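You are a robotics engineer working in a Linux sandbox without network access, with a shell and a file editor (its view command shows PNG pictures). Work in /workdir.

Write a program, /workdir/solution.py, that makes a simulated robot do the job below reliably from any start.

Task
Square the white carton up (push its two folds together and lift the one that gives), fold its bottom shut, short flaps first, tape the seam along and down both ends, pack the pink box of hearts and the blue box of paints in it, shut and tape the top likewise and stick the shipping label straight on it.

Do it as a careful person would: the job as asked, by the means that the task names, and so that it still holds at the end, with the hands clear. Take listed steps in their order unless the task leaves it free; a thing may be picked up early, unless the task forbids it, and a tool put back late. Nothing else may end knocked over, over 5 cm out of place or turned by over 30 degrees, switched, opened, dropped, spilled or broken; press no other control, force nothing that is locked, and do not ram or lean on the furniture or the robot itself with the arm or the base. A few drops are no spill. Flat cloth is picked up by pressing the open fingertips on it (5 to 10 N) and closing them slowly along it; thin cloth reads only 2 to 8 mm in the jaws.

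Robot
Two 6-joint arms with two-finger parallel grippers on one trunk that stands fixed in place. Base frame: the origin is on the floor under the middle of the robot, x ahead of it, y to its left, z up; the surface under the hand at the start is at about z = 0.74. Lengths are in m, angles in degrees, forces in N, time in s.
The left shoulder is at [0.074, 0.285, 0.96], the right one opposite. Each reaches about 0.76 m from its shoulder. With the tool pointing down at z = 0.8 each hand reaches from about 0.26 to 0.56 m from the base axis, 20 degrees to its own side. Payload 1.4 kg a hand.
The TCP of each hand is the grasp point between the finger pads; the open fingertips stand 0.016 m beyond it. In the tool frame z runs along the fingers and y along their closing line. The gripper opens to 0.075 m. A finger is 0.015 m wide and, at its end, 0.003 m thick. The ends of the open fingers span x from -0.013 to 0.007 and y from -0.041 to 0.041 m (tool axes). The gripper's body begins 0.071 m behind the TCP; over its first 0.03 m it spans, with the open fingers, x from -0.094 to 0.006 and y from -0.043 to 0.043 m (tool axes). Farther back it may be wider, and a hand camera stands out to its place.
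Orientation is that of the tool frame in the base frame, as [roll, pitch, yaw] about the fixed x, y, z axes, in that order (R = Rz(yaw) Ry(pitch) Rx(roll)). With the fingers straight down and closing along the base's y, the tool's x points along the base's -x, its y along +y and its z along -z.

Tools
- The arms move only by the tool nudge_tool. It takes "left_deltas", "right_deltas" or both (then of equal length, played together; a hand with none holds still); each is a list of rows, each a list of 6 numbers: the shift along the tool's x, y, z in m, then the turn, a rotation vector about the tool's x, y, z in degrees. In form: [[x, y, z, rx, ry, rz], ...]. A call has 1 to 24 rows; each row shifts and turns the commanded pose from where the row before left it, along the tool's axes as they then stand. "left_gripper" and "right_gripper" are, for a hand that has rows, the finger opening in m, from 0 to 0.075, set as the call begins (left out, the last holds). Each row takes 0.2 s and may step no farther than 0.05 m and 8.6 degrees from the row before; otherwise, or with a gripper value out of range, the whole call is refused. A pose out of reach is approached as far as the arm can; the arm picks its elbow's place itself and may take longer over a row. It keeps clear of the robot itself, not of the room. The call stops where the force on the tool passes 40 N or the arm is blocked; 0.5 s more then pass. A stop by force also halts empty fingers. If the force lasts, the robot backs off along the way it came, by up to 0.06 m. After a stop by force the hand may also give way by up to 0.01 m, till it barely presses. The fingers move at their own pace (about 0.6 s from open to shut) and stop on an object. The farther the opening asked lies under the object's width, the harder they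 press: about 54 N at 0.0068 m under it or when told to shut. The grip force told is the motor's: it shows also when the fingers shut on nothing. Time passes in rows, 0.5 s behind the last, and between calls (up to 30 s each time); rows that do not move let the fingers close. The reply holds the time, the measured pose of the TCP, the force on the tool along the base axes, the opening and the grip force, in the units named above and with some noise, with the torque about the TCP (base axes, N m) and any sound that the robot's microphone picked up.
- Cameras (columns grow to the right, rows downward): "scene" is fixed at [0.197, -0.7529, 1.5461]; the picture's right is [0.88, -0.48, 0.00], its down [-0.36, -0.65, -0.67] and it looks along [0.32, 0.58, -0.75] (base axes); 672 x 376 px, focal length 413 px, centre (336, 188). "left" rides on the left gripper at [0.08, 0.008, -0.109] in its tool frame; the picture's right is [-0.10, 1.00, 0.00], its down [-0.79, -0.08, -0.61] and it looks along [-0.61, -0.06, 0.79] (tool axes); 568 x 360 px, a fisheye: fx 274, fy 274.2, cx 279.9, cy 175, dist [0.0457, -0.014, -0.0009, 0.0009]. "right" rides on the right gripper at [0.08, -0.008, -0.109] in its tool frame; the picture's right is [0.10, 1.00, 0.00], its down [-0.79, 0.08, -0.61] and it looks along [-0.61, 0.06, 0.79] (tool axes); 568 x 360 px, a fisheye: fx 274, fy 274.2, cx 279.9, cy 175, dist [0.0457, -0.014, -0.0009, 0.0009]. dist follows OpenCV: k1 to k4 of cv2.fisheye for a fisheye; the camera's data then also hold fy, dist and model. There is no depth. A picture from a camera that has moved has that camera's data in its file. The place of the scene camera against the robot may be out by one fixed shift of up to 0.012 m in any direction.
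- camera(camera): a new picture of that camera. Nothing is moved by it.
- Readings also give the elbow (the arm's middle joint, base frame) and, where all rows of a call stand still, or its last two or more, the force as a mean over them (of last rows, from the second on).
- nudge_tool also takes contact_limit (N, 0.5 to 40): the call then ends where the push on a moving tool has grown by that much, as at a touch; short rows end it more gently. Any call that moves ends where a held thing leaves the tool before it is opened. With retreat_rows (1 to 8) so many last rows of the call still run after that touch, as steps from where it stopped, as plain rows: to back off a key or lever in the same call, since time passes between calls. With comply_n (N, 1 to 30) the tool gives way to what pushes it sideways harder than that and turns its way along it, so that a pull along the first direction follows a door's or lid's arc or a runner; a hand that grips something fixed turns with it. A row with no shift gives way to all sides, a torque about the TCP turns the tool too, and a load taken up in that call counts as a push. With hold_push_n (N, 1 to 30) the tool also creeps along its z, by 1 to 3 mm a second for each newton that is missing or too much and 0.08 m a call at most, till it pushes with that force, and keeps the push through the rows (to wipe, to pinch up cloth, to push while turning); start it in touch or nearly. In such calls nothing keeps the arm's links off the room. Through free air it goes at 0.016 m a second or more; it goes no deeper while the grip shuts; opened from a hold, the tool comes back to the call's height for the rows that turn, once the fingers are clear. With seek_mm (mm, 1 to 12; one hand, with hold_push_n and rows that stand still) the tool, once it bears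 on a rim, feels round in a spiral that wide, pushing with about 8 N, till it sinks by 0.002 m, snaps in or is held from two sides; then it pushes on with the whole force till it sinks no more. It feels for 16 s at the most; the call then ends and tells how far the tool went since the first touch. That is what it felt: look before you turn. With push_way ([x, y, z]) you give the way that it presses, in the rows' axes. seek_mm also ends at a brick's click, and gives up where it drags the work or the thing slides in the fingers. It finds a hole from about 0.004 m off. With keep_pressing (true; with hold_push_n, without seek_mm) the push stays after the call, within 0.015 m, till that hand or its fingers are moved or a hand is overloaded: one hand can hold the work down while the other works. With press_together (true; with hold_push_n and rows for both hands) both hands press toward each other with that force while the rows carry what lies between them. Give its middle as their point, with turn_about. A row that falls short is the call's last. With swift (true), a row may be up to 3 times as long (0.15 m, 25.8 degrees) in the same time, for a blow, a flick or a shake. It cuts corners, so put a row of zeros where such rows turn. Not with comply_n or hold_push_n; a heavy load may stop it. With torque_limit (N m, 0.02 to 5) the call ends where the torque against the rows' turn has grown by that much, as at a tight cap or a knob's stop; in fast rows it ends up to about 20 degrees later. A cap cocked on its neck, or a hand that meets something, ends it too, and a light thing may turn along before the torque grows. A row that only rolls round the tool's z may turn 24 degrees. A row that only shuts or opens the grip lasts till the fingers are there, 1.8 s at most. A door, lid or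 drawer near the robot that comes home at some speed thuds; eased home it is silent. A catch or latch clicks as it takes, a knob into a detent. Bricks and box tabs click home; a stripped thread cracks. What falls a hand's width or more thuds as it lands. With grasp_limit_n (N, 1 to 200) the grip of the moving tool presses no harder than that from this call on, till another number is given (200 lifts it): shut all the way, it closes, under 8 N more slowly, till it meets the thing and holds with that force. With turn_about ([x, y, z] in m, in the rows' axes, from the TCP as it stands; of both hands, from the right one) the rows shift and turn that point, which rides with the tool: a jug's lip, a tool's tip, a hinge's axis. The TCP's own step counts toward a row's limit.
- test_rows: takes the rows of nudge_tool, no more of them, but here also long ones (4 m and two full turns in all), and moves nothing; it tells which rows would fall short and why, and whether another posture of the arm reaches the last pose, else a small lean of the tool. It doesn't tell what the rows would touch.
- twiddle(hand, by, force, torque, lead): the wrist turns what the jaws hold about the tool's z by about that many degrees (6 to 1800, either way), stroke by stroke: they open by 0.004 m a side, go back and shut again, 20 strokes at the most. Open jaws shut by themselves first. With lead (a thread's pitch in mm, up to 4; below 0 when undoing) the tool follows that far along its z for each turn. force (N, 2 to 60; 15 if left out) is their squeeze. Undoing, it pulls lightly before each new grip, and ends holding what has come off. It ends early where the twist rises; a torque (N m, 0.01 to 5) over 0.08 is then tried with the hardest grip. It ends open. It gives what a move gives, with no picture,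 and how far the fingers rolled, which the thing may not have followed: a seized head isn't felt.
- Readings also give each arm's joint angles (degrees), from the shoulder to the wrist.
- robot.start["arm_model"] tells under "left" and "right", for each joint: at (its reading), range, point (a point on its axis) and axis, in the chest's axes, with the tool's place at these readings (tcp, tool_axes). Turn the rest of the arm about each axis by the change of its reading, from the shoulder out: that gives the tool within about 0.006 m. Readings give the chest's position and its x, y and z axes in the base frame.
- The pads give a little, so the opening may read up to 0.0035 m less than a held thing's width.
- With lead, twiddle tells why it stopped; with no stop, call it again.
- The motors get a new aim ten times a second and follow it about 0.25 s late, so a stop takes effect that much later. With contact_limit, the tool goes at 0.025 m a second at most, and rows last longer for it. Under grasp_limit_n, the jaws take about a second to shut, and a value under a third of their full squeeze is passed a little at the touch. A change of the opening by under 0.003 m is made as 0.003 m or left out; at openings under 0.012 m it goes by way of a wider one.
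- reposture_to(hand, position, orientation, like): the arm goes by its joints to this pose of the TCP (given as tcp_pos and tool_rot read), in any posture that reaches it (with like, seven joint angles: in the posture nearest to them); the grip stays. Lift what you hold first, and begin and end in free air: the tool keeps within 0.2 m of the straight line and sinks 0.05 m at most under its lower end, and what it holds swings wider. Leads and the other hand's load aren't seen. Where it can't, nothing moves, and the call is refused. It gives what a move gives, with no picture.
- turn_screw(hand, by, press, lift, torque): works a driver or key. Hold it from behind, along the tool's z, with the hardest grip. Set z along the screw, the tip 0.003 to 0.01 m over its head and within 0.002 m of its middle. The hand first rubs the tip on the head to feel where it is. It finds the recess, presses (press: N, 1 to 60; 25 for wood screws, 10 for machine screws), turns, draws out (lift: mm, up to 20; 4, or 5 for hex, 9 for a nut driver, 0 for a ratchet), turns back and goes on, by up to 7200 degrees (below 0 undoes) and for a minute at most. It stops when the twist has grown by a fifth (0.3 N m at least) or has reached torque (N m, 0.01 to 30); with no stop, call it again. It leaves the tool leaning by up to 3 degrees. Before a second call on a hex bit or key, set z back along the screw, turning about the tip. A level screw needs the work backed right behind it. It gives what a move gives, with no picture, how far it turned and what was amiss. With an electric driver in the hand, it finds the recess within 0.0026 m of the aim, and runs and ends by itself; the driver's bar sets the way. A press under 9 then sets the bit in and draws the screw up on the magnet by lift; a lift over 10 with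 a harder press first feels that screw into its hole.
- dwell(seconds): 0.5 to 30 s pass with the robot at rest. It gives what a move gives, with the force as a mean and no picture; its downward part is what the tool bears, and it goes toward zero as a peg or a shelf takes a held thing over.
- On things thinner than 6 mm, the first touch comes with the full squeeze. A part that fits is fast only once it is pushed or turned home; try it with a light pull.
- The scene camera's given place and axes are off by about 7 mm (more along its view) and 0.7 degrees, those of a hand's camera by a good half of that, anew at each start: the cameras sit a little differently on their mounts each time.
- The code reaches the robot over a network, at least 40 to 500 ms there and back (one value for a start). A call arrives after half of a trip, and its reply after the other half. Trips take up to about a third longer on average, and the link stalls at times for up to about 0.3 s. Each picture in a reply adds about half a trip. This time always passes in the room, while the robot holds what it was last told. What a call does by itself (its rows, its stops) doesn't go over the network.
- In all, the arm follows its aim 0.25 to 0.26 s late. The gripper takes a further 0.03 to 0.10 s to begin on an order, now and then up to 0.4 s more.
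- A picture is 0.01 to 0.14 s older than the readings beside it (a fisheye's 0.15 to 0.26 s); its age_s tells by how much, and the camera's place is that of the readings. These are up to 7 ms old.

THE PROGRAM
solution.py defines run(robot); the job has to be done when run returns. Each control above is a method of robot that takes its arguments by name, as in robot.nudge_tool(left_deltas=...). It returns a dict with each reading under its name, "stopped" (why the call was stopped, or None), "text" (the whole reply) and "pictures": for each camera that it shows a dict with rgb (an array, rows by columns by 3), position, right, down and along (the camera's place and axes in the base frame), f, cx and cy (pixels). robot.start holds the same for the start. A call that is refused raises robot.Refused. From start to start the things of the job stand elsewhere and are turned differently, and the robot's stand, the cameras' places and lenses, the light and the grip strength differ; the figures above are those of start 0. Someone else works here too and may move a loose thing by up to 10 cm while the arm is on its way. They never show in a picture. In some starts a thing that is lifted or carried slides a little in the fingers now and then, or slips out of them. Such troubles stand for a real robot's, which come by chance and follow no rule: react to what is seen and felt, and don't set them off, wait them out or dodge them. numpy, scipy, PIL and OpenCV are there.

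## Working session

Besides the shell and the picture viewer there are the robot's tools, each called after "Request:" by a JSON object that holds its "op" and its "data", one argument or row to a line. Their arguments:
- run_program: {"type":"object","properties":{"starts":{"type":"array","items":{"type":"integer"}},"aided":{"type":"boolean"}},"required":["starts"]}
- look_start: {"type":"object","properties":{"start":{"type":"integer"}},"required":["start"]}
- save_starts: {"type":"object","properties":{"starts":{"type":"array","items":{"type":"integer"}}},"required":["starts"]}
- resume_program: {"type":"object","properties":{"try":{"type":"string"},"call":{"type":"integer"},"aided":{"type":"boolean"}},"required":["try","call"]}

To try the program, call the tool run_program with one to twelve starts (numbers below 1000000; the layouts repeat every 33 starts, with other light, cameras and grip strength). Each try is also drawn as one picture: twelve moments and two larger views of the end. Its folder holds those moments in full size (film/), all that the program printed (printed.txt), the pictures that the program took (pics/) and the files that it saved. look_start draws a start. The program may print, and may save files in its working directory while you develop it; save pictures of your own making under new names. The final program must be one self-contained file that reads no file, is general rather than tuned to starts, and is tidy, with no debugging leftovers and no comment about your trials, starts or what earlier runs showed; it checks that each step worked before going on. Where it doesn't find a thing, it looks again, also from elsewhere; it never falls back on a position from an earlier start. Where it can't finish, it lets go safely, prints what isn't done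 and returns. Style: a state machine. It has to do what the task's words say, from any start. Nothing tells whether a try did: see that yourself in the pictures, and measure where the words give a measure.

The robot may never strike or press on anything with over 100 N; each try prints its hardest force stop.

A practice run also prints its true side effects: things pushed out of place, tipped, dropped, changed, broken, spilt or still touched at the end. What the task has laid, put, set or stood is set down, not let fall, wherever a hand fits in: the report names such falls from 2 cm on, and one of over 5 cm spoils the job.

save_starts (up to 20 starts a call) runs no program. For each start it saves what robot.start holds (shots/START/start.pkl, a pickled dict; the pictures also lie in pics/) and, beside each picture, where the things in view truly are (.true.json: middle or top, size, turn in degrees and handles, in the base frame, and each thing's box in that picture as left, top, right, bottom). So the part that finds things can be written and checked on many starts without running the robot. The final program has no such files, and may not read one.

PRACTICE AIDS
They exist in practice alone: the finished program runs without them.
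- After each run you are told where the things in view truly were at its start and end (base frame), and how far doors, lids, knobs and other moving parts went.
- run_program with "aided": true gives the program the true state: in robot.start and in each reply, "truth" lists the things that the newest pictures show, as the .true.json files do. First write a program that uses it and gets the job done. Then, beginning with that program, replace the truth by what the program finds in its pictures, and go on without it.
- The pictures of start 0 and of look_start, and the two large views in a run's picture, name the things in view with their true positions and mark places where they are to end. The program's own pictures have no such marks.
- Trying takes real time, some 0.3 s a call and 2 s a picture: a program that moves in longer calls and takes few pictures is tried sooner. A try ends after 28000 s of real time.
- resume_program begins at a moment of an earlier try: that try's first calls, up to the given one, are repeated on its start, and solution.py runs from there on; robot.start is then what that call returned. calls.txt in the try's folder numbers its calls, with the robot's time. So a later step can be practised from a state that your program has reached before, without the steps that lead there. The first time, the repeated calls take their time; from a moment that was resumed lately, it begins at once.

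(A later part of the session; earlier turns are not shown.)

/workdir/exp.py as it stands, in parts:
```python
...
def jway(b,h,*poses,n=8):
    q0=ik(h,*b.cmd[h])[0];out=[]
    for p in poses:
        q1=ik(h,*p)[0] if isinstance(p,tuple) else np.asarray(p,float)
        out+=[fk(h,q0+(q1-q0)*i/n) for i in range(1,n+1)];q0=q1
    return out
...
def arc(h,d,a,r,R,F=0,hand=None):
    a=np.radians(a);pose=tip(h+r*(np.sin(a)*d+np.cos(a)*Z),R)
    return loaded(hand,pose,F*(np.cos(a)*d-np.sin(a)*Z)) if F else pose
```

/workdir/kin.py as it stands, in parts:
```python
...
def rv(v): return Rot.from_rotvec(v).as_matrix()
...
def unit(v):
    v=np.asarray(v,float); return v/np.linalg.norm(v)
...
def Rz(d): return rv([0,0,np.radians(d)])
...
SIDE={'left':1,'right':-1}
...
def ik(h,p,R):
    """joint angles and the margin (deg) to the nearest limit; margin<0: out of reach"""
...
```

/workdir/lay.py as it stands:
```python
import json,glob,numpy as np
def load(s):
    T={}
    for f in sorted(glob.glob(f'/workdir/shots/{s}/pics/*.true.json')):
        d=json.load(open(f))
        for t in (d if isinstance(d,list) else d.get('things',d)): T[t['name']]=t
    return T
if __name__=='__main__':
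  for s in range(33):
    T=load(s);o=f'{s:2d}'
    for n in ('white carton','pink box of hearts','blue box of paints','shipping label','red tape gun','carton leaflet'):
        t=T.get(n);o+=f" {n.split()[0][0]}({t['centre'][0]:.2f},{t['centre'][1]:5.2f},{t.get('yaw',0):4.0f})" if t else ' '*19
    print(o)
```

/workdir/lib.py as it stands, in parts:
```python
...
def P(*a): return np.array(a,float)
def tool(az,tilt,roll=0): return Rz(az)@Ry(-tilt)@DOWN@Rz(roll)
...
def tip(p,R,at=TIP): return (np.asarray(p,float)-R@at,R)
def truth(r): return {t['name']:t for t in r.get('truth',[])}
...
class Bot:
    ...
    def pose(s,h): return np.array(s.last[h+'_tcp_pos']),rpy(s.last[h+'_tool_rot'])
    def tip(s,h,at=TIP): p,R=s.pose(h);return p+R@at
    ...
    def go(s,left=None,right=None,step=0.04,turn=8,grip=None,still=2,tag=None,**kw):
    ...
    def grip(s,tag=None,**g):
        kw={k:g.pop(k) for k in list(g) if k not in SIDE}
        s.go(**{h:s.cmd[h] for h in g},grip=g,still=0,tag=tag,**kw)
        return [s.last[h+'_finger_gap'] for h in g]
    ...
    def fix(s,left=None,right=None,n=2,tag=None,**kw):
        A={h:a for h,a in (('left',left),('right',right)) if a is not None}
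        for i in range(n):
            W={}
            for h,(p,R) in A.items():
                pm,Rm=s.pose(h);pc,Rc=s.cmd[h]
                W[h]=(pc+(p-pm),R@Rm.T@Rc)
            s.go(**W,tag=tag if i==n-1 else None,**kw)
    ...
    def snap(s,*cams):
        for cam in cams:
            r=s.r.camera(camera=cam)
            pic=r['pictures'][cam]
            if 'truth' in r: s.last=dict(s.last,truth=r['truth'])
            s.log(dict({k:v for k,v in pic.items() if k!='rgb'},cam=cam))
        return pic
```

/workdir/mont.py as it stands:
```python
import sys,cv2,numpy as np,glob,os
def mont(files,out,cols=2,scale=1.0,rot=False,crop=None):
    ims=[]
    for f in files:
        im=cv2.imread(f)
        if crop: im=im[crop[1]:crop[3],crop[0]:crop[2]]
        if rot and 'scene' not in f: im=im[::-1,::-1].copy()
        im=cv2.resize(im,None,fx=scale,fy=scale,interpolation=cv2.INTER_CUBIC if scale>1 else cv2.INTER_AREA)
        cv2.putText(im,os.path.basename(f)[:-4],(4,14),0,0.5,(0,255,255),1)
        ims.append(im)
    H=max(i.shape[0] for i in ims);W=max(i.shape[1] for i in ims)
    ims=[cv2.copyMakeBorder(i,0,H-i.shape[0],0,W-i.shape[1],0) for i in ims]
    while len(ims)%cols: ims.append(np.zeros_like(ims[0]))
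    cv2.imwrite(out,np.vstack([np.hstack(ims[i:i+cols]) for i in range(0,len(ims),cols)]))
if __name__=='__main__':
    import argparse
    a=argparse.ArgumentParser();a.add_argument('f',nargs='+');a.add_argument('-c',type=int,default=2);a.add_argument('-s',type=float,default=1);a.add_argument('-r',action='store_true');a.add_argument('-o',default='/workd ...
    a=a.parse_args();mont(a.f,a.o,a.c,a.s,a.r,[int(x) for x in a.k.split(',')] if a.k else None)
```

View /workdir/v/a.png

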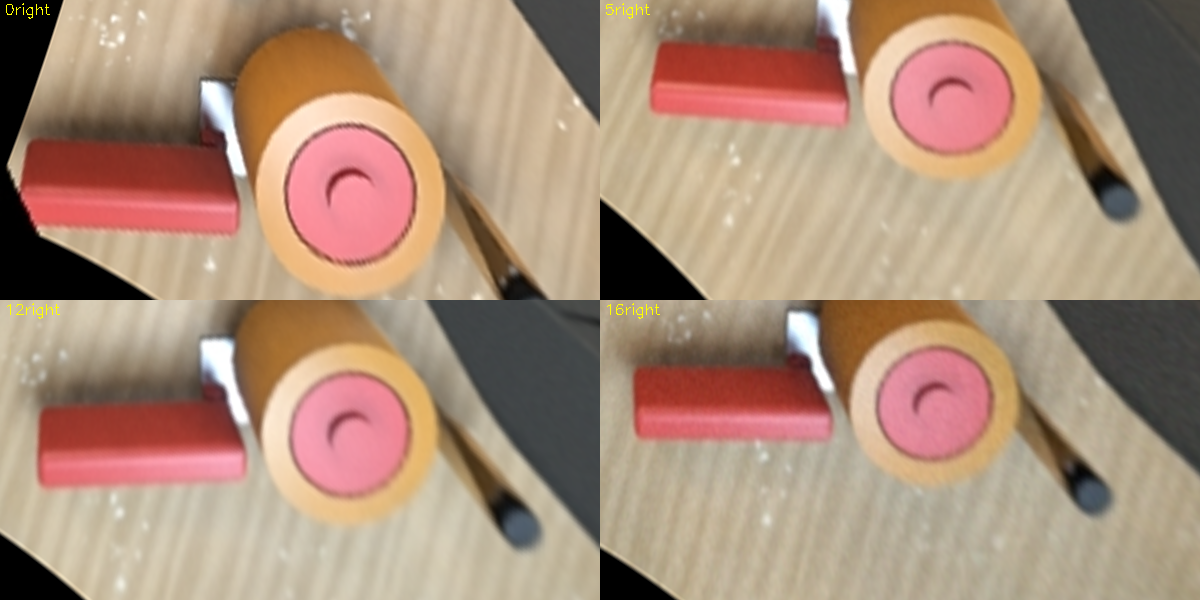

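```bash
cd /workdir; python3 mont.py runs/004_start0/pics/0{05,07,10,13,16,18}_right.png -c 3 -s 1 -r
```

```text
(no output)
```

View /workdir/v/m.png

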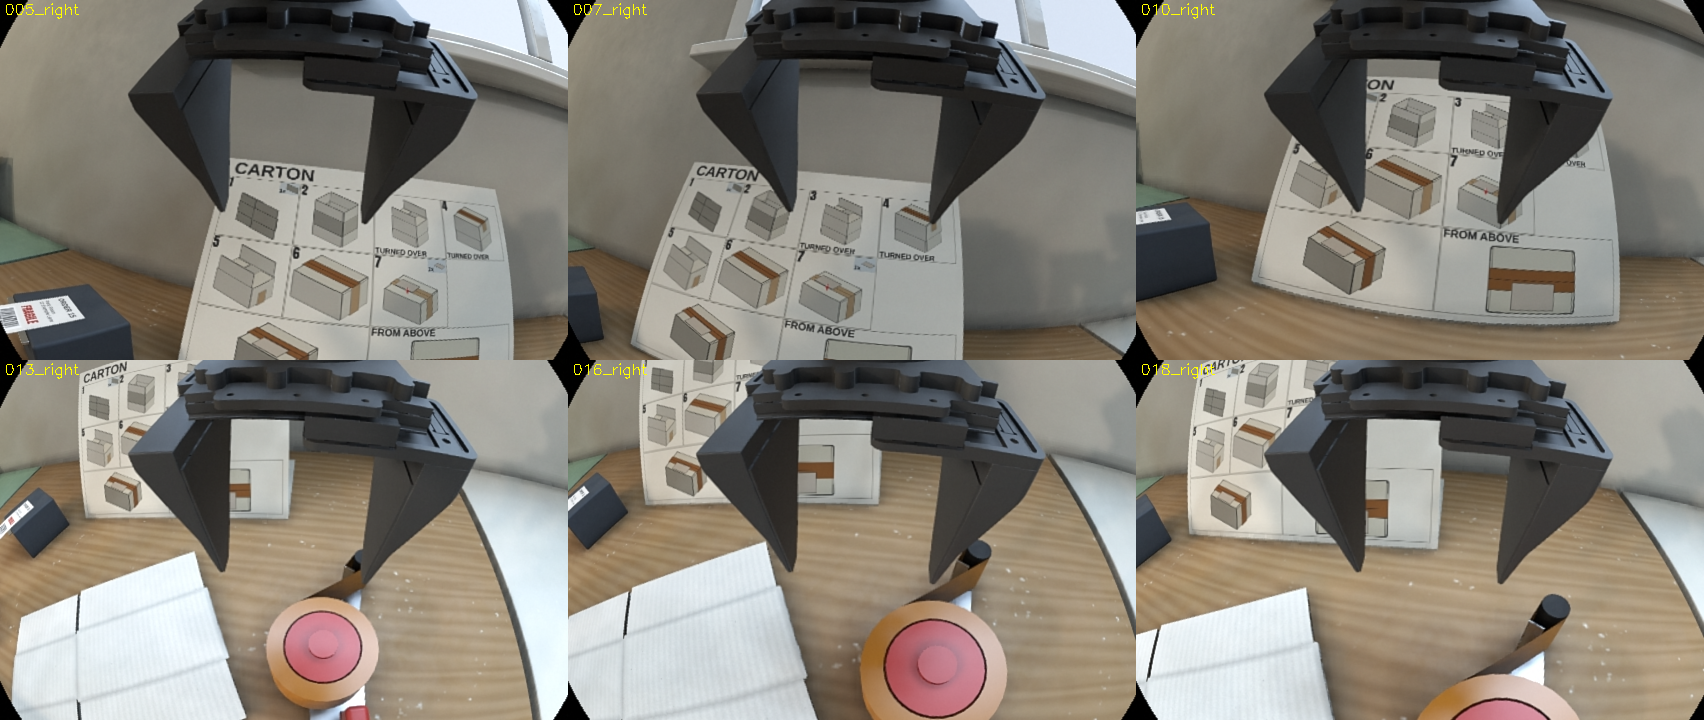

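```bash
cd /workdir; python3 mont.py runs/005_start1/pics/0{04,08,11,15,17,19}_right.png -c 3 -s 1 -r
```

```text
(no output)
```

View /workdir/v/m.png

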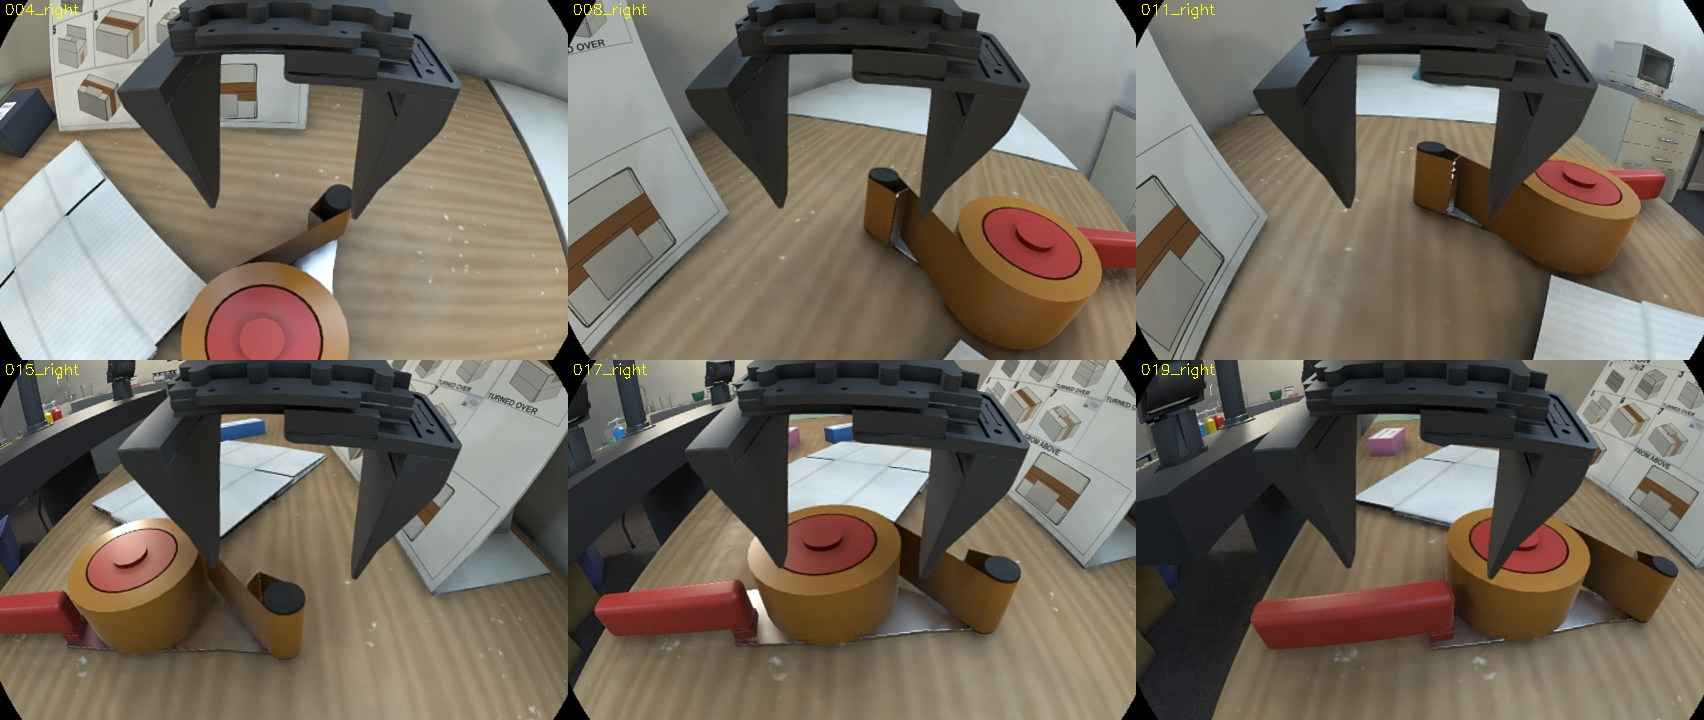

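```bash
cd /workdir; cat >> exp.py <<'EOF'
SH={'left':P(0.06,0.3,0.96),'right':P(0.06,-0.3,0.96)}
def radial(h,p,tilt,roll=0,daz=0):
    d=np.asarray(p)-SH[h];return tool(np.degrees(np.arctan2(d[1],d[0]))+daz,tilt,roll)
def cframe(b,end='bottom'):
    "centre of the rim, unit vector along the seam (left wall -> right wall), across (front -> back)"
    T=truth(b.last);g={k:T.get(f'white carton {k} {end} flap') for k in ('front','back','left','right')}
    pv={k:P(*t['pivot']) for k,t in g.items() if t}
    if 'front' in pv and 'back' in pv: c=(pv['front']+pv['back'])/2
    else: c=(pv['left']+pv['right'])/2+0.004*Z
    u=unit(P(*(g['back'] or g['front'])['axis'])*[1,1,0])
    if u[0]<0: u=-u
    return c,u,np.cross(Z,u)
def foldpair(b,c,e,half,path,tilt=32,off=P(0,0,0),tag='f'):
    "left hand works on the flap at c+e*half, right hand on the opposite one"
    H={'left':(c+e*half+off,-e),'right':(c-e*half-off,e)}
    R={h:radial(h,H[h][0],tilt) for h in H}
    at=lambda h,i,z: tip(H[h][0]+H[h][1]*i+Z*z,R[h])
    b.go(**{h:jway(b,h,at(h,-0.04,0.10),at(h,-0.035,0.05),n=5) for h in H},grip={h:0.0 for h in H},tag=tag+'pre')
    b.fix(**{h:at(h,-0.03,0.05) for h in H},n=1,tag=tag+'fix')
    for i,z in path:
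        b.go(**{h:at(h,i,z) for h in H},step=0.015,tag=(tag,i,z))
    return at
EOF
cat > solution.py <<'EOF'
import sys; sys.path.insert(0,'/workdir')
from exp import *
def run(robot):
    b=Bot(robot,('019_start18',37))
    p,R=b.pose('left');c0=P(0.405,-0.01,0);c1=P(0.42,-0.04,0)
    mv=lambda a,z:(c1+Rz(a)@(p-c0)+Z*z,Rz(a)@R)
    b.go(left=[(p+Z*0.02,R),mv(-52,0.025),mv(-52,0.0)],tag='yaw')
    b.grip(left=0.04)
    p,R=b.cmd['left'];R2=R@Ry(0)
    R2=tool(-52,45)
    b.go(left=[(p+Z*0.04,tool(-52,28)),tip(p*[1,1,0]+Z*1.02,R2)],tag='up')
    b.snap('scene')
    c,u,v=cframe(b);print(c,u)
    at=foldpair(b,c-0.004*Z,-u,0.102,[(0,0.052),(0.025,0.048),(0.04,0.035),(0.048,0.015),(0.048,0),(0.045,-0.015),(0.042,-0.03),(0.04,0.03),(0.02,0.10)],tag='s')
    b.snap('scene','right','left')
    c,u,v=cframe(b);print(c,u)
    at=foldpair(b,c,v,0.072,[(0,0.052),(0.025,0.048),(0.038,0.035),(0.042,0.015),(0.042,0),(0.04,-0.015),(0.038,-0.03),(0.035,0.03),(0.0,0.08)],off=-u*0.01,tag='l')
    b.snap('scene','right','left')
EOF
```

```text
(no output)
```

Request:
{"op": "resume_program", "data": {
  "try": "019_start18",
  "call": 37,
  "aided": true
}}

```text
start 18: the program crashed; ended at 76 s after 0 calls; force stops 0; side effects: ro carton back is still touched; ro carton back bottom is still touched; picture: runs/028_start18/film.png
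truly, at the start (base frame, m): white carton middle [0.378, -0.111, 0.742], turned -94.0 degrees; pink box of hearts middle [0.339, 0.121, 0.76], turned 117.0 degrees; white carton inside top [0.334, -0.108, 0.813], turned -94.0 degrees; blue box of paints middle [0.488, 0.243, 0.757], turned -82.0 degrees; shipping label middle [0.629, 0.124, 0.815], turned -79.0 degrees; white carton front bottom flap middle [0.292, -0.105, 0.742], turned to 0.0 degrees (shut 90.0, open 0.0); white carton left bottom flap middle [0.298, -0.076, 0.748], turned to 0.0 degrees (shut 90.0, open 0.0); white carton back bottom flap middle [0.283, -0.245, 0.751], turned to 0.0 degrees (shut 90.0, open 0.0); white carton left wall middle [0.38, -0.081, 0.748], turned to 2.0 degrees (shut 90.0, open 0.0); white carton back wall middle [0.37, -0.25, 0.751], turned to 178.0 degrees (shut 90.0, open 0.0); white carton right bottom flap middle [0.285, -0.275, 0.744], turned to -0.0 degrees (shut 90.0, open 0.0); white carton right wall middle [0.368, -0.281, 0.744], turned to 2.0 degrees (shut 90.0, open 0.0); white carton left top flap middle [0.463, -0.086, 0.748], turned to 0.0 degrees (shut 90.0, open 0.0); white carton front top flap middle [0.465, -0.116, 0.742], turned to 0.0 degrees (shut 90.0, open 0.0); white carton back top flap middle [0.456, -0.256, 0.751], turned to 0.0 degrees (shut 90.0, open 0.0); red tape gun middle [0.455, -0.464, 0.769], turned 21.0 degrees
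truly, at the end (base frame, m): white carton middle [0.4, -0.083, 0.866], turned 2.0 degrees; pink box of hearts middle [0.339, 0.121, 0.76], turned 117.0 degrees; white carton inside top [0.396, -0.011, 0.91], turned 2.0 degrees; blue box of paints middle [0.488, 0.243, 0.757], turned -82.0 degrees; shipping label middle [0.63, 0.124, 0.815], turned -79.0 degrees; white carton back bottom flap middle [0.411, 0.063, 0.951], turned to -4.1 degrees (shut 90.0, open 0.0); white carton back wall middle [0.415, 0.06, 0.865], turned to 98.0 degrees (shut 90.0, open 0.0); white carton right bottom flap middle [0.505, -0.008, 0.952], turned to 1.1 degrees (shut 90.0, open 0.0); white carton left bottom flap middle [0.302, -0.014, 0.944], turned to 0.0 degrees (shut 90.0, open 0.0); white carton right wall middle [0.509, -0.008, 0.869], turned to 82.0 degrees (shut 90.0, open 0.0); white carton front bottom flap middle [0.396, -0.082, 0.952], turned to 1.1 degrees (shut 90.0, open 0.0); white carton left wall middle [0.306, -0.014, 0.861], turned to 82.0 degrees (shut 90.0, open 0.0); white carton back top flap middle [0.418, 0.06, 0.779], turned to -0.6 degrees (shut 90.0, open 0.0); white carton right top flap middle [0.512, -0.009, 0.787], turned to -0.0 degrees (shut 90.0, open 0.0); white carton left top flap middle [0.31, -0.015, 0.779], turned to 1.3 degrees (shut 90.0, open 0.0); white carton front top flap middle [0.403, -0.083, 0.779], turned to 1.5 degrees (shut 90.0, open 0.0)
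truly, parts that move: white carton front bottom flap turns from 90 (shut) to 0 (open) degrees: 0 at the start, 0 to 1.1 on the way, 1.1 at the end; white carton left bottom flap turns from 90 (shut) to 0 (open) degrees: 0 at the start, 0 to 0 on the way, 0 at the end; white carton back bottom flap turns from 90 (shut) to 0 (open) degrees: 0 at the start, -4.1 to 0 on the way, -4.1 at the end; white carton left wall turns from 90 (shut) to 0 (open) degrees: 2 at the start, 2 to 82 on the way, 82 at the end; white carton back wall turns from 90 (shut) to 0 (open) degrees: 178 at the start, 98 to 178 on the way, 98 at the end; white carton right bottom flap turns from 90 (shut) to 0 (open) degrees: -0 at the start, -0 to 1.1 on the way, 1.1 at the end; white carton right wall turns from 90 (shut) to 0 (open) degrees: 2 at the start, 2 to 82 on the way, 82 at the end; white carton left top flap turns from 90 (shut) to 0 (open) degrees: 0 at the start, 0 to 1.3 on the way, 1.3 at the end
Traceback (most recent call last):
  File "solution.py", line 7, in run
    b.go(left=[(p+Z*0.02,R),mv(-52,0.025),mv(-52,0.0)],tag='yaw')
    ~~~~^^^^^^^^^^^^^^^^^^^^^^^^^^^^^^^^^^^^^^^^^^^^^^^^^^^^^^^^^
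  File "/workdir/lib.py", line 68, in go
    if mm<0: raise RuntimeError(f'!! reach {h} {mm:.1f} {q.round()} {tag}')
             ^^^^^^^^^^^^^^^^^^^^^^^^^^^^^^^^^^^^^^^^^^^^^^^^^^^^^^^^^^^^^^
RuntimeError: !! reach left -14.6 [ 34.  64.  14.  90.  82. -18.] yaw
```

```bash
cd /workdir; cat > dry.py <<'EOF'
"dry run of solution.py on a robot that follows its rows exactly (truth stays as it is)"
import sys,os,pickle,numpy as np,runpy,io,contextlib
sys.path.insert(0,'/workdir')
from kin import *
import lib
class Mock:
    class Refused(Exception): pass
    def __init__(s,start): s.start=start;s.last=dict(start);s.pose=None
    def sync(s,b): s.last=dict(b.last);s.pose=dict(b.cmd)
    def nudge_tool(s,**a):
        for h in SIDE:
            p,R=s.pose[h]
            for r in a.get(h+'_deltas',[]): p=p+R@r[:3];R=R@rv(np.radians(r[3:]))
            s.pose[h]=(p,R);q=ik(h,p,R)[0]
            s.last.update({h+'_tcp_pos':list(p),h+'_tool_rot':list(Rot.from_matrix(R).as_euler('xyz',degrees=True)),h+'_joint angles':list(np.insert(q,2,0))})
            if h+'_gripper' in a: s.last[h+'_finger_gap']=a[h+'_gripper']
        s.last.update(stopped=None,text='time_s');return dict(s.last)
    def dwell(s,seconds): return dict(s.last)
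    def camera(s,camera): return {'pictures':{camera:{}}}
init=lib.Bot.__init__
def init2(s,robot,*a,**k): init(s,robot,*a,**k);robot.sync(s)
lib.Bot.__init__=init2
lib.Bot.log=lambda s,pic=None: setattr(s,'n',s.n+1)
st=pickle.load(open(f'shots/{sys.argv[1] if len(sys.argv)>1 else 18}/start.pkl','rb'))
from lay import load
st['truth']=list(load(int(sys.argv[1]) if len(sys.argv)>1 else 18).values())
out=io.StringIO()
try:
    with contextlib.redirect_stdout(out): runpy.run_path('solution.py')['run'](Mock(st))
    print('dry ok')
except Exception as e:
    import traceback;print(out.getvalue()[-300:]);print(''.join(traceback.format_exception(e)[-4:]))
EOF
python3 - <<'EOF'
s=open('/workdir/solution.py').read()
a=s.index("    p,R=b.pose('left');c0");e=s.index("    b.snap('scene')\n")
s=s[:a]+'''    p,R=b.pose('left');c0=P(0.405,-0.01,0);c1=P(0.42,-0.04,0)
    b.grip(left=0.03);R=tool(2,38);p=p+P(0,-0.004,0.005)
    b.go(left=(p,R));b.grip(left=0.0)
    mv=lambda a,z:(c1+Rz(a)@(p-c0)+Z*z,Rz(a)@R)
    b.go(left=[(p+Z*0.02,R),mv(-52,0.025),mv(-52,0.0)],tag='yaw')
    b.grip(left=0.04)
    p,R=b.cmd['left']
    b.go(left=[tip(p*[1,1,0]+Z*1.02,tool(-52,48))],tag='up')
'''+s[e:]
s=s.replace("c,u,v=cframe(b);print(c,u)","c,u,v=cframe(b) if not DRY else (P(0.42,-0.04,0.916),Rz(-50)[:,0],Rz(40)[:,0]);print(c,u)").replace("def run(robot):","def run(robot):\n    DRY=hasattr(robot,'sync')")
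open('/workdir/solution.py','w').write(s)
EOF
python3 dry.py
```

```text
dry ok
```

Request:
{"op": "resume_program", "data": {
  "try": "019_start18",
  "call": 37,
  "aided": true
}}

```text
start 18: the program ran to its end; ended at 131 s after 35 calls; force stops 0; side effects: none; picture: runs/029_start18/film.png
truly, at the start (base frame, m): white carton middle [0.378, -0.111, 0.742], turned -94.0 degrees; pink box of hearts middle [0.339, 0.121, 0.76], turned 117.0 degrees; white carton inside top [0.334, -0.108, 0.813], turned -94.0 degrees; blue box of paints middle [0.488, 0.243, 0.757], turned -82.0 degrees; shipping label middle [0.629, 0.124, 0.815], turned -79.0 degrees; white carton front bottom flap middle [0.292, -0.105, 0.742], turned to 0.0 degrees (shut 90.0, open 0.0); white carton left bottom flap middle [0.298, -0.076, 0.748], turned to 0.0 degrees (shut 90.0, open 0.0); white carton back bottom flap middle [0.283, -0.245, 0.751], turned to 0.0 degrees (shut 90.0, open 0.0); white carton left wall middle [0.38, -0.081, 0.748], turned to 2.0 degrees (shut 90.0, open 0.0); white carton back wall middle [0.37, -0.25, 0.751], turned to 178.0 degrees (shut 90.0, open 0.0); white carton right bottom flap middle [0.285, -0.275, 0.744], turned to -0.0 degrees (shut 90.0, open 0.0); white carton right wall middle [0.368, -0.281, 0.744], turned to 2.0 degrees (shut 90.0, open 0.0); white carton left top flap middle [0.463, -0.086, 0.748], turned to 0.0 degrees (shut 90.0, open 0.0); white carton front top flap middle [0.465, -0.116, 0.742], turned to 0.0 degrees (shut 90.0, open 0.0); white carton back top flap middle [0.456, -0.256, 0.751], turned to 0.0 degrees (shut 90.0, open 0.0); red tape gun middle [0.455, -0.464, 0.769], turned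 21.0 degrees
truly, at the end (base frame, m): white carton middle [0.459, -0.085, 0.819], turned 59.0 degrees; pink box of hearts middle [0.339, 0.121, 0.76], turned 117.0 degrees; white carton inside top [0.526, -0.06, 0.865], turned 59.0 degrees; blue box of paints middle [0.488, 0.243, 0.757], turned -82.0 degrees; shipping label middle [0.63, 0.124, 0.815], turned -79.0 degrees; white carton left top flap middle [0.392, -0.037, 0.899], turned to 1.3 degrees (shut 90.0, open 0.0); white carton left wall middle [0.463, -0.079, 0.899], turned to 50.3 degrees (shut 90.0, open 0.0); white carton front top flap middle [0.385, -0.041, 0.819], turned to -0.3 degrees (shut 90.0, open 0.0); white carton left bottom flap middle [0.534, -0.121, 0.899], turned to 0.1 degrees (shut 90.0, open 0.0); white carton back top flap middle [0.458, 0.082, 0.822], turned to -0.2 degrees (shut 90.0, open 0.0); white carton back wall middle [0.532, 0.038, 0.822], turned to 129.7 degrees (shut 90.0, open 0.0); white carton front bottom flap middle [0.533, -0.13, 0.819], turned to -1.0 degrees (shut 90.0, open 0.0); white carton back bottom flap middle [0.608, -0.004, 0.824], turned to -6.3 degrees (shut 90.0, open 0.0); white carton right top flap middle [0.457, 0.073, 0.742], turned to 1.2 degrees (shut 90.0, open 0.0); white carton right wall middle [0.528, 0.031, 0.742], turned to 50.3 degrees (shut 90.0, open 0.0); white carton right bottom flap middle [0.599, -0.011, 0.743], turned to 1.2 degrees (shut 90.0, open 0.0)
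truly, parts that move: white carton front bottom flap turns from 90 (shut) to 0 (open) degrees: 0 at the start, -10.3 to 1.1 on the way, -1 at the end; white carton left bottom flap turns from 90 (shut) to 0 (open) degrees: 0 at the start, 0 to 12.6 on the way, 0.1 at the end; white carton back bottom flap turns from 90 (shut) to 0 (open) degrees: 0 at the start, -18.8 to 1.7 on the way, -6.3 at the end; white carton left wall turns from 90 (shut) to 0 (open) degrees: 2 at the start, 2 to 82 on the way, 50.3 at the end; white carton back wall turns from 90 (shut) to 0 (open) degrees: 178 at the start, 98 to 178 on the way, 129.7 at the end; white carton right bottom flap turns from 90 (shut) to 0 (open) degrees: -0 at the start, -0 to 12.6 on the way, 1.2 at the end; white carton right wall turns from 90 (shut) to 0 (open) degrees: 2 at the start, 2 to 82 on the way, 50.3 at the end; white carton left top flap turns from 90 (shut) to 0 (open) degrees: 0 at the start, 0 to 1.3 on the way, 1.3 at the end
[ 0.391 -0.002  0.935] F[  5.7  -5.4 -13.2] r[ 0.468 -0.089  0.919] F[ 2.4  2.7 -6.5] BW=150 Bb=-13 Fb=-8 Lb=11 Rb=11 |[0.321, -0.052, 0.861] y-25 t90
#53 ('s', 0.042, -0.03) l[ 0.395 -0.005  0.928] F[  6.   -5.7 -14.6] r[ 0.47  -0.088  0.911] F[ 4.4  3.2 -9.6] BW=152 Bb=-15 Fb=-10 Lb=13 Rb=13 Ft=-2 |[0.322, -0.048, 0.861] y-24 t90
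#54 ('s', 0.04, 0.03) l[0.377 0.013 0.936] F[-0.8  0.3  2.2] r[ 0.461 -0.092  0.933] F[-2.4 -0.2  3.6] BW=145 Bb=-17 Fb=-8 Lb=11 Rb=3 |[0.311, -0.046, 0.864] y-23 t86
#55 ('s', 0.02, 0.1) l[0.365 0.026 0.996] F[-1.5  1.   5.2] r[ 0.472 -0.103  1.012] F[-1.  -0.4  0.8] BW=121 Bb=-19 Fb=-2 Lb=9 Rb=2 |[0.313, -0.067, 0.902] y-26 t79
[ 0.42  -0.04   0.916] [ 0.6428 -0.766  -0.    ]
#59 lpre l[0.496 0.04  0.962] F[ 0.5 -0.7 -0. ] r[ 0.345 -0.118  0.97 ] F[ 1.4  1.3 -2.9] BW=120 Bb=-6 |[0.454, -0.092, 0.829] y65 t60
#60 lfix l[0.492 0.034 0.961] F[-0.2 -0.5  1.4] r[ 0.349 -0.113  0.97 ] F[ 1.4  1.5 -3.6] BW=120 Bb=-6 |[0.454, -0.092, 0.829] y65 t60
#61 ('l', 0, 0.052) l[0.471 0.014 0.961] F[-0.4  0.3  1.3] r[ 0.369 -0.097  0.965] F[-0.9 -0.5  1.7] BW=120 Bb=-6 |[0.454, -0.092, 0.829] y65 t60
#62 ('l', 0.025, 0.048) l[ 0.448 -0.002  0.956] F[ 0.3 -0.   1.2] r[ 0.386 -0.082  0.962] F[-0.1 -0.1  0.8] BW=120 Bb=-6 |[0.454, -0.092, 0.829] y65 t60
#63 ('l', 0.038, 0.035) l[ 0.44  -0.006  0.942] F[ 0.  -0.6  1.3] r[ 0.392 -0.078  0.947] F[0.6 0.5 0.4] BW=120 Bb=-6 |[0.454, -0.092, 0.829] y65 t60
   >> ['left hand out of reach, approached as far as the arm can: row 1 (row 1: the arm would meet the other arm; short by 0.005 m and 0.0 degrees)']
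#64 ('l', 0.042, 0.015) l[ 0.442 -0.005  0.939] F[ 3.2 -3.8 -5.1] r[ 0.393 -0.078  0.944] F[ 6.1  4.3 -9.6] BW=120 Bb=-6 |[0.454, -0.092, 0.829] y65 t60
#65 ('l', 0.042, 0) l[ 0.443 -0.003  0.929] F[ 4.  -4.8 -6.9] r[ 0.397 -0.076  0.932] F[  6.4   4.7 -10.8] BW=120 Bb=-6 |[0.454, -0.092, 0.829] y65 t60
#66 ('l', 0.04, -0.015) l[ 0.442 -0.003  0.916] F[ 4.2 -4.6 -7.4] r[ 0.398 -0.075  0.918] F[  6.    4.4 -10.7] BW=124 Bb=-6 |[0.455, -0.089, 0.826] y63 t56
#67 ('l', 0.038, -0.03) l[ 0.443 -0.006  0.908] F[ 5.2 -4.8 -9.4] r[ 0.401 -0.072  0.906] F[  5.8   4.2 -11. ] BW=130 Bb=-6 |[0.459, -0.085, 0.819] y59 t50
#68 ('l', 0.035, 0.03) l[ 0.443 -0.003  0.948] F[ 1.9 -2.2 -2.5] r[ 0.397 -0.076  0.944] F[ 0.5  0.8 -0.1] BW=130 Bb=-6 |[0.459, -0.085, 0.819] y59 t50
#69 ('l', 0.0, 0.08) l[0.47  0.017 1.017] F[ 4.7 -3.6 -7.8] r[ 0.371 -0.096  0.997] F[ 1.2  1.1 -1.7] BW=130 Bb=-6 |[0.459, -0.085, 0.819] y59 t50
```

```bash
cd /workdir; head -22 runs/029_start18/printed.txt | cut -c1-220; python3 mont.py $(ls runs/029_start18/pics/*.png | tail -7 | head -4) -c 2
```

```text
#41 yaw l[ 0.487 -0.009  0.931] F[ 1.3 -1.6 -1.6] BW=100 Bb=-2 |[0.355, -0.082, 0.864] y-47 t88
#43 up l[ 0.483 -0.005  1.015] F[-2.   1.9  3. ] BW=100 |[0.357, -0.082, 0.861] y-46 t90
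[ 0.42  -0.04   0.916] [ 0.6428 -0.766  -0.    ]
#45 spre l[0.331 0.066 0.968] F[ 2.3 -1.7 -4.2] r[ 0.509 -0.148  0.963] F[ 1.   0.6 -1.3] BW=100 Ft=2 |[0.357, -0.082, 0.861] y-46 t90
#46 sfix l[0.335 0.061 0.966] F[ 2.9 -2.2 -5.6] r[ 0.504 -0.14   0.956] F[0.3 0.2 0.5] BW=100 Ft=2 |[0.357, -0.082, 0.861] y-46 t90
#47 ('s', 0, 0.052) l[0.351 0.043 0.963] F[ 0.  -0.   0.4] r[ 0.488 -0.122  0.958] F[-0.6  0.3  1.4] BW=101 Lb=3 Rb=2 |[0.354, -0.079, 0.861] y-46 t90
#48 ('s', 0.025, 0.048) l[0.364 0.028 0.958] F[ 0.7 -1.1 -0.3] r[ 0.478 -0.106  0.958] F[-0.6  1.2  0.5] BW=125 Bb=-2 Lb=5 Rb=8 |[0.327, -0.088, 0.861] y-29 t90
#49 ('s', 0.04, 0.035) l[0.368 0.02  0.954] F[ 3.3 -3.1 -4.9] r[ 0.477 -0.097  0.957] F[-0.9  2.  -1.6] BW=132 Bb=-4 Fb=-5 Lb=10 Rb=8 |[0.321, -0.077, 0.861] y-28 t90
#50 ('s', 0.048, 0.015) l[0.383 0.006 0.948] F[ 4.2 -4.1 -8.7] r[ 0.467 -0.09   0.938] F[ 0.2  2.2 -2.5] BW=145 Bb=-7 Fb=-4 Lb=7 Rb=10 |[0.321, -0.059, 0.861] y-26 t90
#51 ('s', 0.048, 0) l[0.386 0.003 0.943] F[  5.7  -5.4 -12.1] r[ 0.467 -0.09   0.928] F[ 0.9  2.3 -3.8] BW=146 Bb=-9 Fb=-6 Lb=9 Rb=12 |[0.321, -0.057, 0.861] y-25 t90
#52 ('s', 0.045, -0.015) l[ 0.391 -0.002  0.935] F[  5.7  -5.4 -13.2] r[ 0.468 -0.089  0.919] F[ 2.4  2.7 -6.5] BW=150 Bb=-13 Fb=-8 Lb=11 Rb=11 |[0.321, -0.052, 0.861] y-25 t90
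#53 ('s', 0.042, -0.03) l[ 0.395 -0.005  0.928] F[  6.   -5.7 -14.6] r[ 0.47  -0.088  0.911] F[ 4.4  3.2 -9.6] BW=152 Bb=-15 Fb=-10 Lb=13 Rb=13 Ft=-2 |[0.322, -0.048, 0.861] y-24 t90
#54 ('s', 0.04, 0.03) l[0.377 0.013 0.936] F[-0.8  0.3  2.2] r[ 0.461 -0.092  0.933] F[-2.4 -0.2  3.6] BW=145 Bb=-17 Fb=-8 Lb=11 Rb=3 |[0.311, -0.046, 0.864] y-23 t86
#55 ('s', 0.02, 0.1) l[0.365 0.026 0.996] F[-1.5  1.   5.2] r[ 0.472 -0.103  1.012] F[-1.  -0.4  0.8] BW=121 Bb=-19 Fb=-2 Lb=9 Rb=2 |[0.313, -0.067, 0.902] y-26 t79
[ 0.42  -0.04   0.916] [ 0.6428 -0.766  -0.    ]
#59 lpre l[0.496 0.04  0.962] F[ 0.5 -0.7 -0. ] r[ 0.345 -0.118  0.97 ] F[ 1.4  1.3 -2.9] BW=120 Bb=-6 |[0.454, -0.092, 0.829] y65 t60
#60 lfix l[0.492 0.034 0.961] F[-0.2 -0.5  1.4] r[ 0.349 -0.113  0.97 ] F[ 1.4  1.5 -3.6] BW=120 Bb=-6 |[0.454, -0.092, 0.829] y65 t60
#61 ('l', 0, 0.052) l[0.471 0.014 0.961] F[-0.4  0.3  1.3] r[ 0.369 -0.097  0.965] F[-0.9 -0.5  1.7] BW=120 Bb=-6 |[0.454, -0.092, 0.829] y65 t60
#62 ('l', 0.025, 0.048) l[ 0.448 -0.002  0.956] F[ 0.3 -0.   1.2] r[ 0.386 -0.082  0.962] F[-0.1 -0.1  0.8] BW=120 Bb=-6 |[0.454, -0.092, 0.829] y65 t60
#63 ('l', 0.038, 0.035) l[ 0.44  -0.006  0.942] F[ 0.  -0.6  1.3] r[ 0.392 -0.078  0.947] F[0.6 0.5 0.4] BW=120 Bb=-6 |[0.454, -0.092, 0.829] y65 t60
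   >> ['left hand out of reach, approached as far as the arm can: row 1 (row 1: the arm would meet the other arm; short by 0.005 m and 0.0 degrees)']
#64 ('l', 0.042, 0.015) l[ 0.442 -0.005  0.939] F[ 3.2 -3.8 -5.1] r[ 0.393 -0.078  0.944] F[ 6.1  4.3 -9.6] BW=120 Bb=-6 |[0.454, -0.092, 0.829] y65 t60
```

View /workdir/v/m.png

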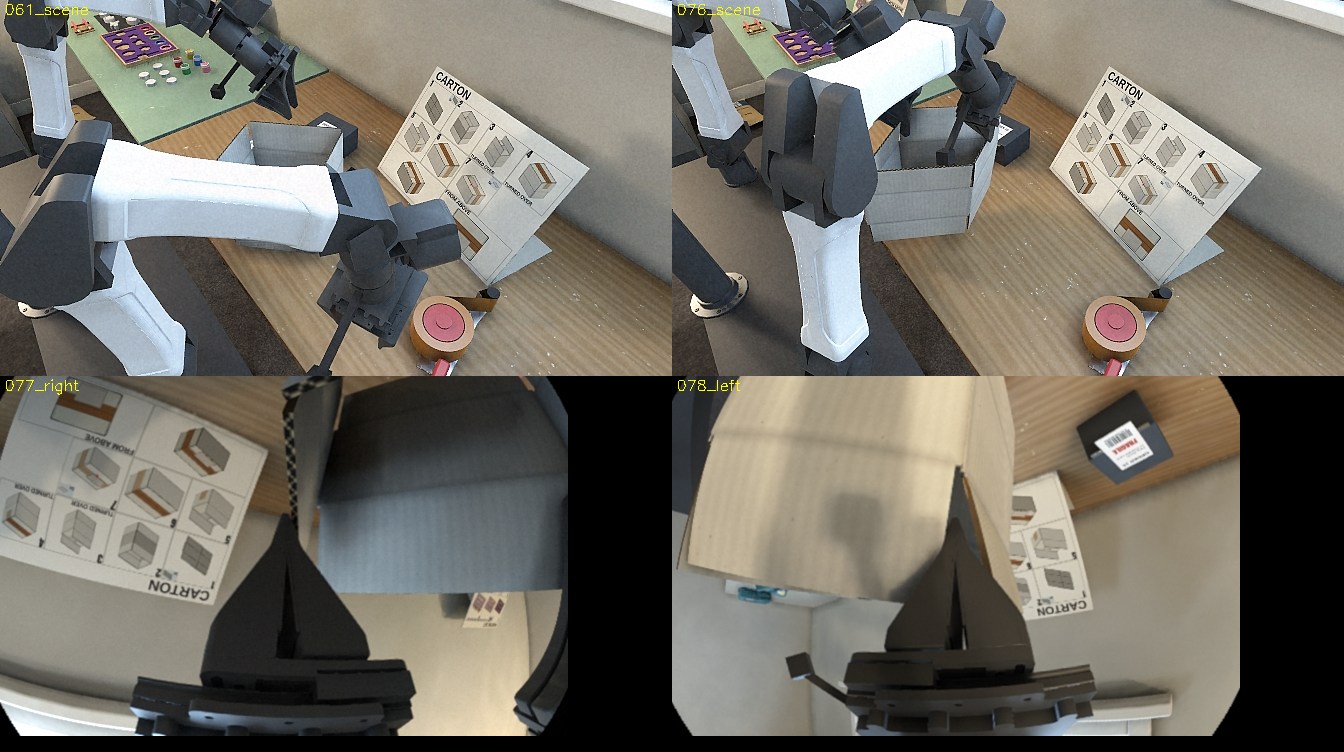

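```bash
cd /workdir
sed -i "s/^import lib$/os.environ['DRY']='1'\nimport lib/" dry.py
cat >> exp.py <<'EOF'
DRY=bool(os.environ.get('DRY'))
def azim(v): return np.degrees(np.arctan2(v[1],v[0]))
def push(b,h,hinge,d,R,a0=-30,a1=118,r=0.05,tag='p',F=3):
    b.go(**{h:jway(b,h,arc(hinge,d,min(a0,-20),0.10,R),n=5)+[arc(hinge,d,a0,0.058,R)]},grip={h:0.0})
    b.fix(**{h:arc(hinge,d,a0,0.056,R)},n=1,tag=tag+'pre')
    for A in np.array_split(np.arange(a0+10,a1+1,10),4):
        b.go(**{h:[arc(hinge,d,a,r,R,F if a>15 else 0,h) for a in A]},step=0.015,tag=(tag,A[-1]))
    b.go(**{h:[arc(hinge,d,a,r,R) for a in (90,60,30)]+[arc(hinge,d,10,0.10,R)]},tag=tag+'rel')
def stop(b,h,hinge,d,R,out=0.012,gap=0.0,tag='stop'):
    b.go(**{h:jway(b,h,tip(hinge-d*0.05+Z*0.10,R),n=5)+[tip(hinge-d*0.04-Z*0.012,R)]},grip={h:gap})
    b.fix(**{h:tip(hinge-d*out-Z*0.015,R)},n=2,tag=tag)
EOF
cat > solution.py <<'EOF'
import sys; sys.path.insert(0,'/workdir')
from exp import *
def run(robot):
    b=Bot(robot,('019_start18',37))
    fr=lambda: cframe(b) if not DRY else (P(0.42,-0.04,0.916),Rz(-50)[:,0],Rz(40)[:,0])
    p,R=b.pose('left');c0=P(0.405,-0.01,0);c1=P(0.42,-0.04,0)
    b.grip(left=0.03);R=tool(2,38);p=p+P(-0.055,-0.006,0.003)
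    b.go(left=(p,R));b.grip(left=0.0)
    mv=lambda a,z:(c1+Rz(a)@(p-c0)+Z*z,Rz(a)@R)
    b.go(left=[(p+Z*0.02,R),mv(-55,0.025),mv(-55,0.0)],tag='yaw')
    b.snap('scene')
    c,u,v=fr();print(c,u);phi=azim(u)
    vb=c+v*0.072 if DRY else P(*truth(b.last)['white carton back bottom flap']['pivot'])
    c=vb-v*0.072;h=c+u*0.102-Z*0.004
    R0=tool(phi+90,30)
    def at(a,r):
        Q=rv(-v*np.radians(a));return tip(h+Q@P(0,0,r),Q@R0)
    b.go(right=jway(b,'right',at(5,0.10)),grip={'right':0.06},tag='pre')
    b.fix(right=at(0,0.045),n=2,tag='pre')
    b.grip(right=0.0,tag='pinch')
    for a in (15,30,45,55):
        b.go(right=at(a,0.043),step=0.01,turn=5,tag=a)
    b.go(right=at(25,0.043),tag='back')
    b.grip(right=0.04,tag='open')
    b.go(right=at(20,0.11),tag='rel')
    push(b,'right',h,-u,R0,a0=-10,tag='far')
    b.snap('scene')
    stop(b,'right',h,-u,R0,out=0.01)
    b.grip(left=0.04)
    p,R=b.cmd['left']
    b.go(left=[tip(p*[1,1,0]+Z*1.02,tool(phi,45))],tag='up')
    c,u,v=fr();RL=tool(azim(u),32)
    push(b,'left',c-u*0.102-Z*0.004,u,RL,tag='near')
    b.snap('scene')
    c,u,v=fr();RR=tool(azim(v),35)
    b.go(right=tip(b.tip('right')+u*0.03+Z*0.12,RR))
    stop(b,'right',c-v*0.072,v,RR,out=0.015,gap=0.06)
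    RL=tool(azim(u),40)
    push(b,'left',c+v*0.072,-v,RL,a1=90,tag='back',F=5)
    stop(b,'left',c+v*0.072,-v,RL,out=0.01)
    b.go(right=tip(b.tip('right')-v*0.03+Z*0.06,RR))
    push(b,'right',c-v*0.072,v,RR,a1=90,tag='front',F=5)
    b.snap('scene','right')
EOF
python3 dry.py
```

```text
dry ok
```

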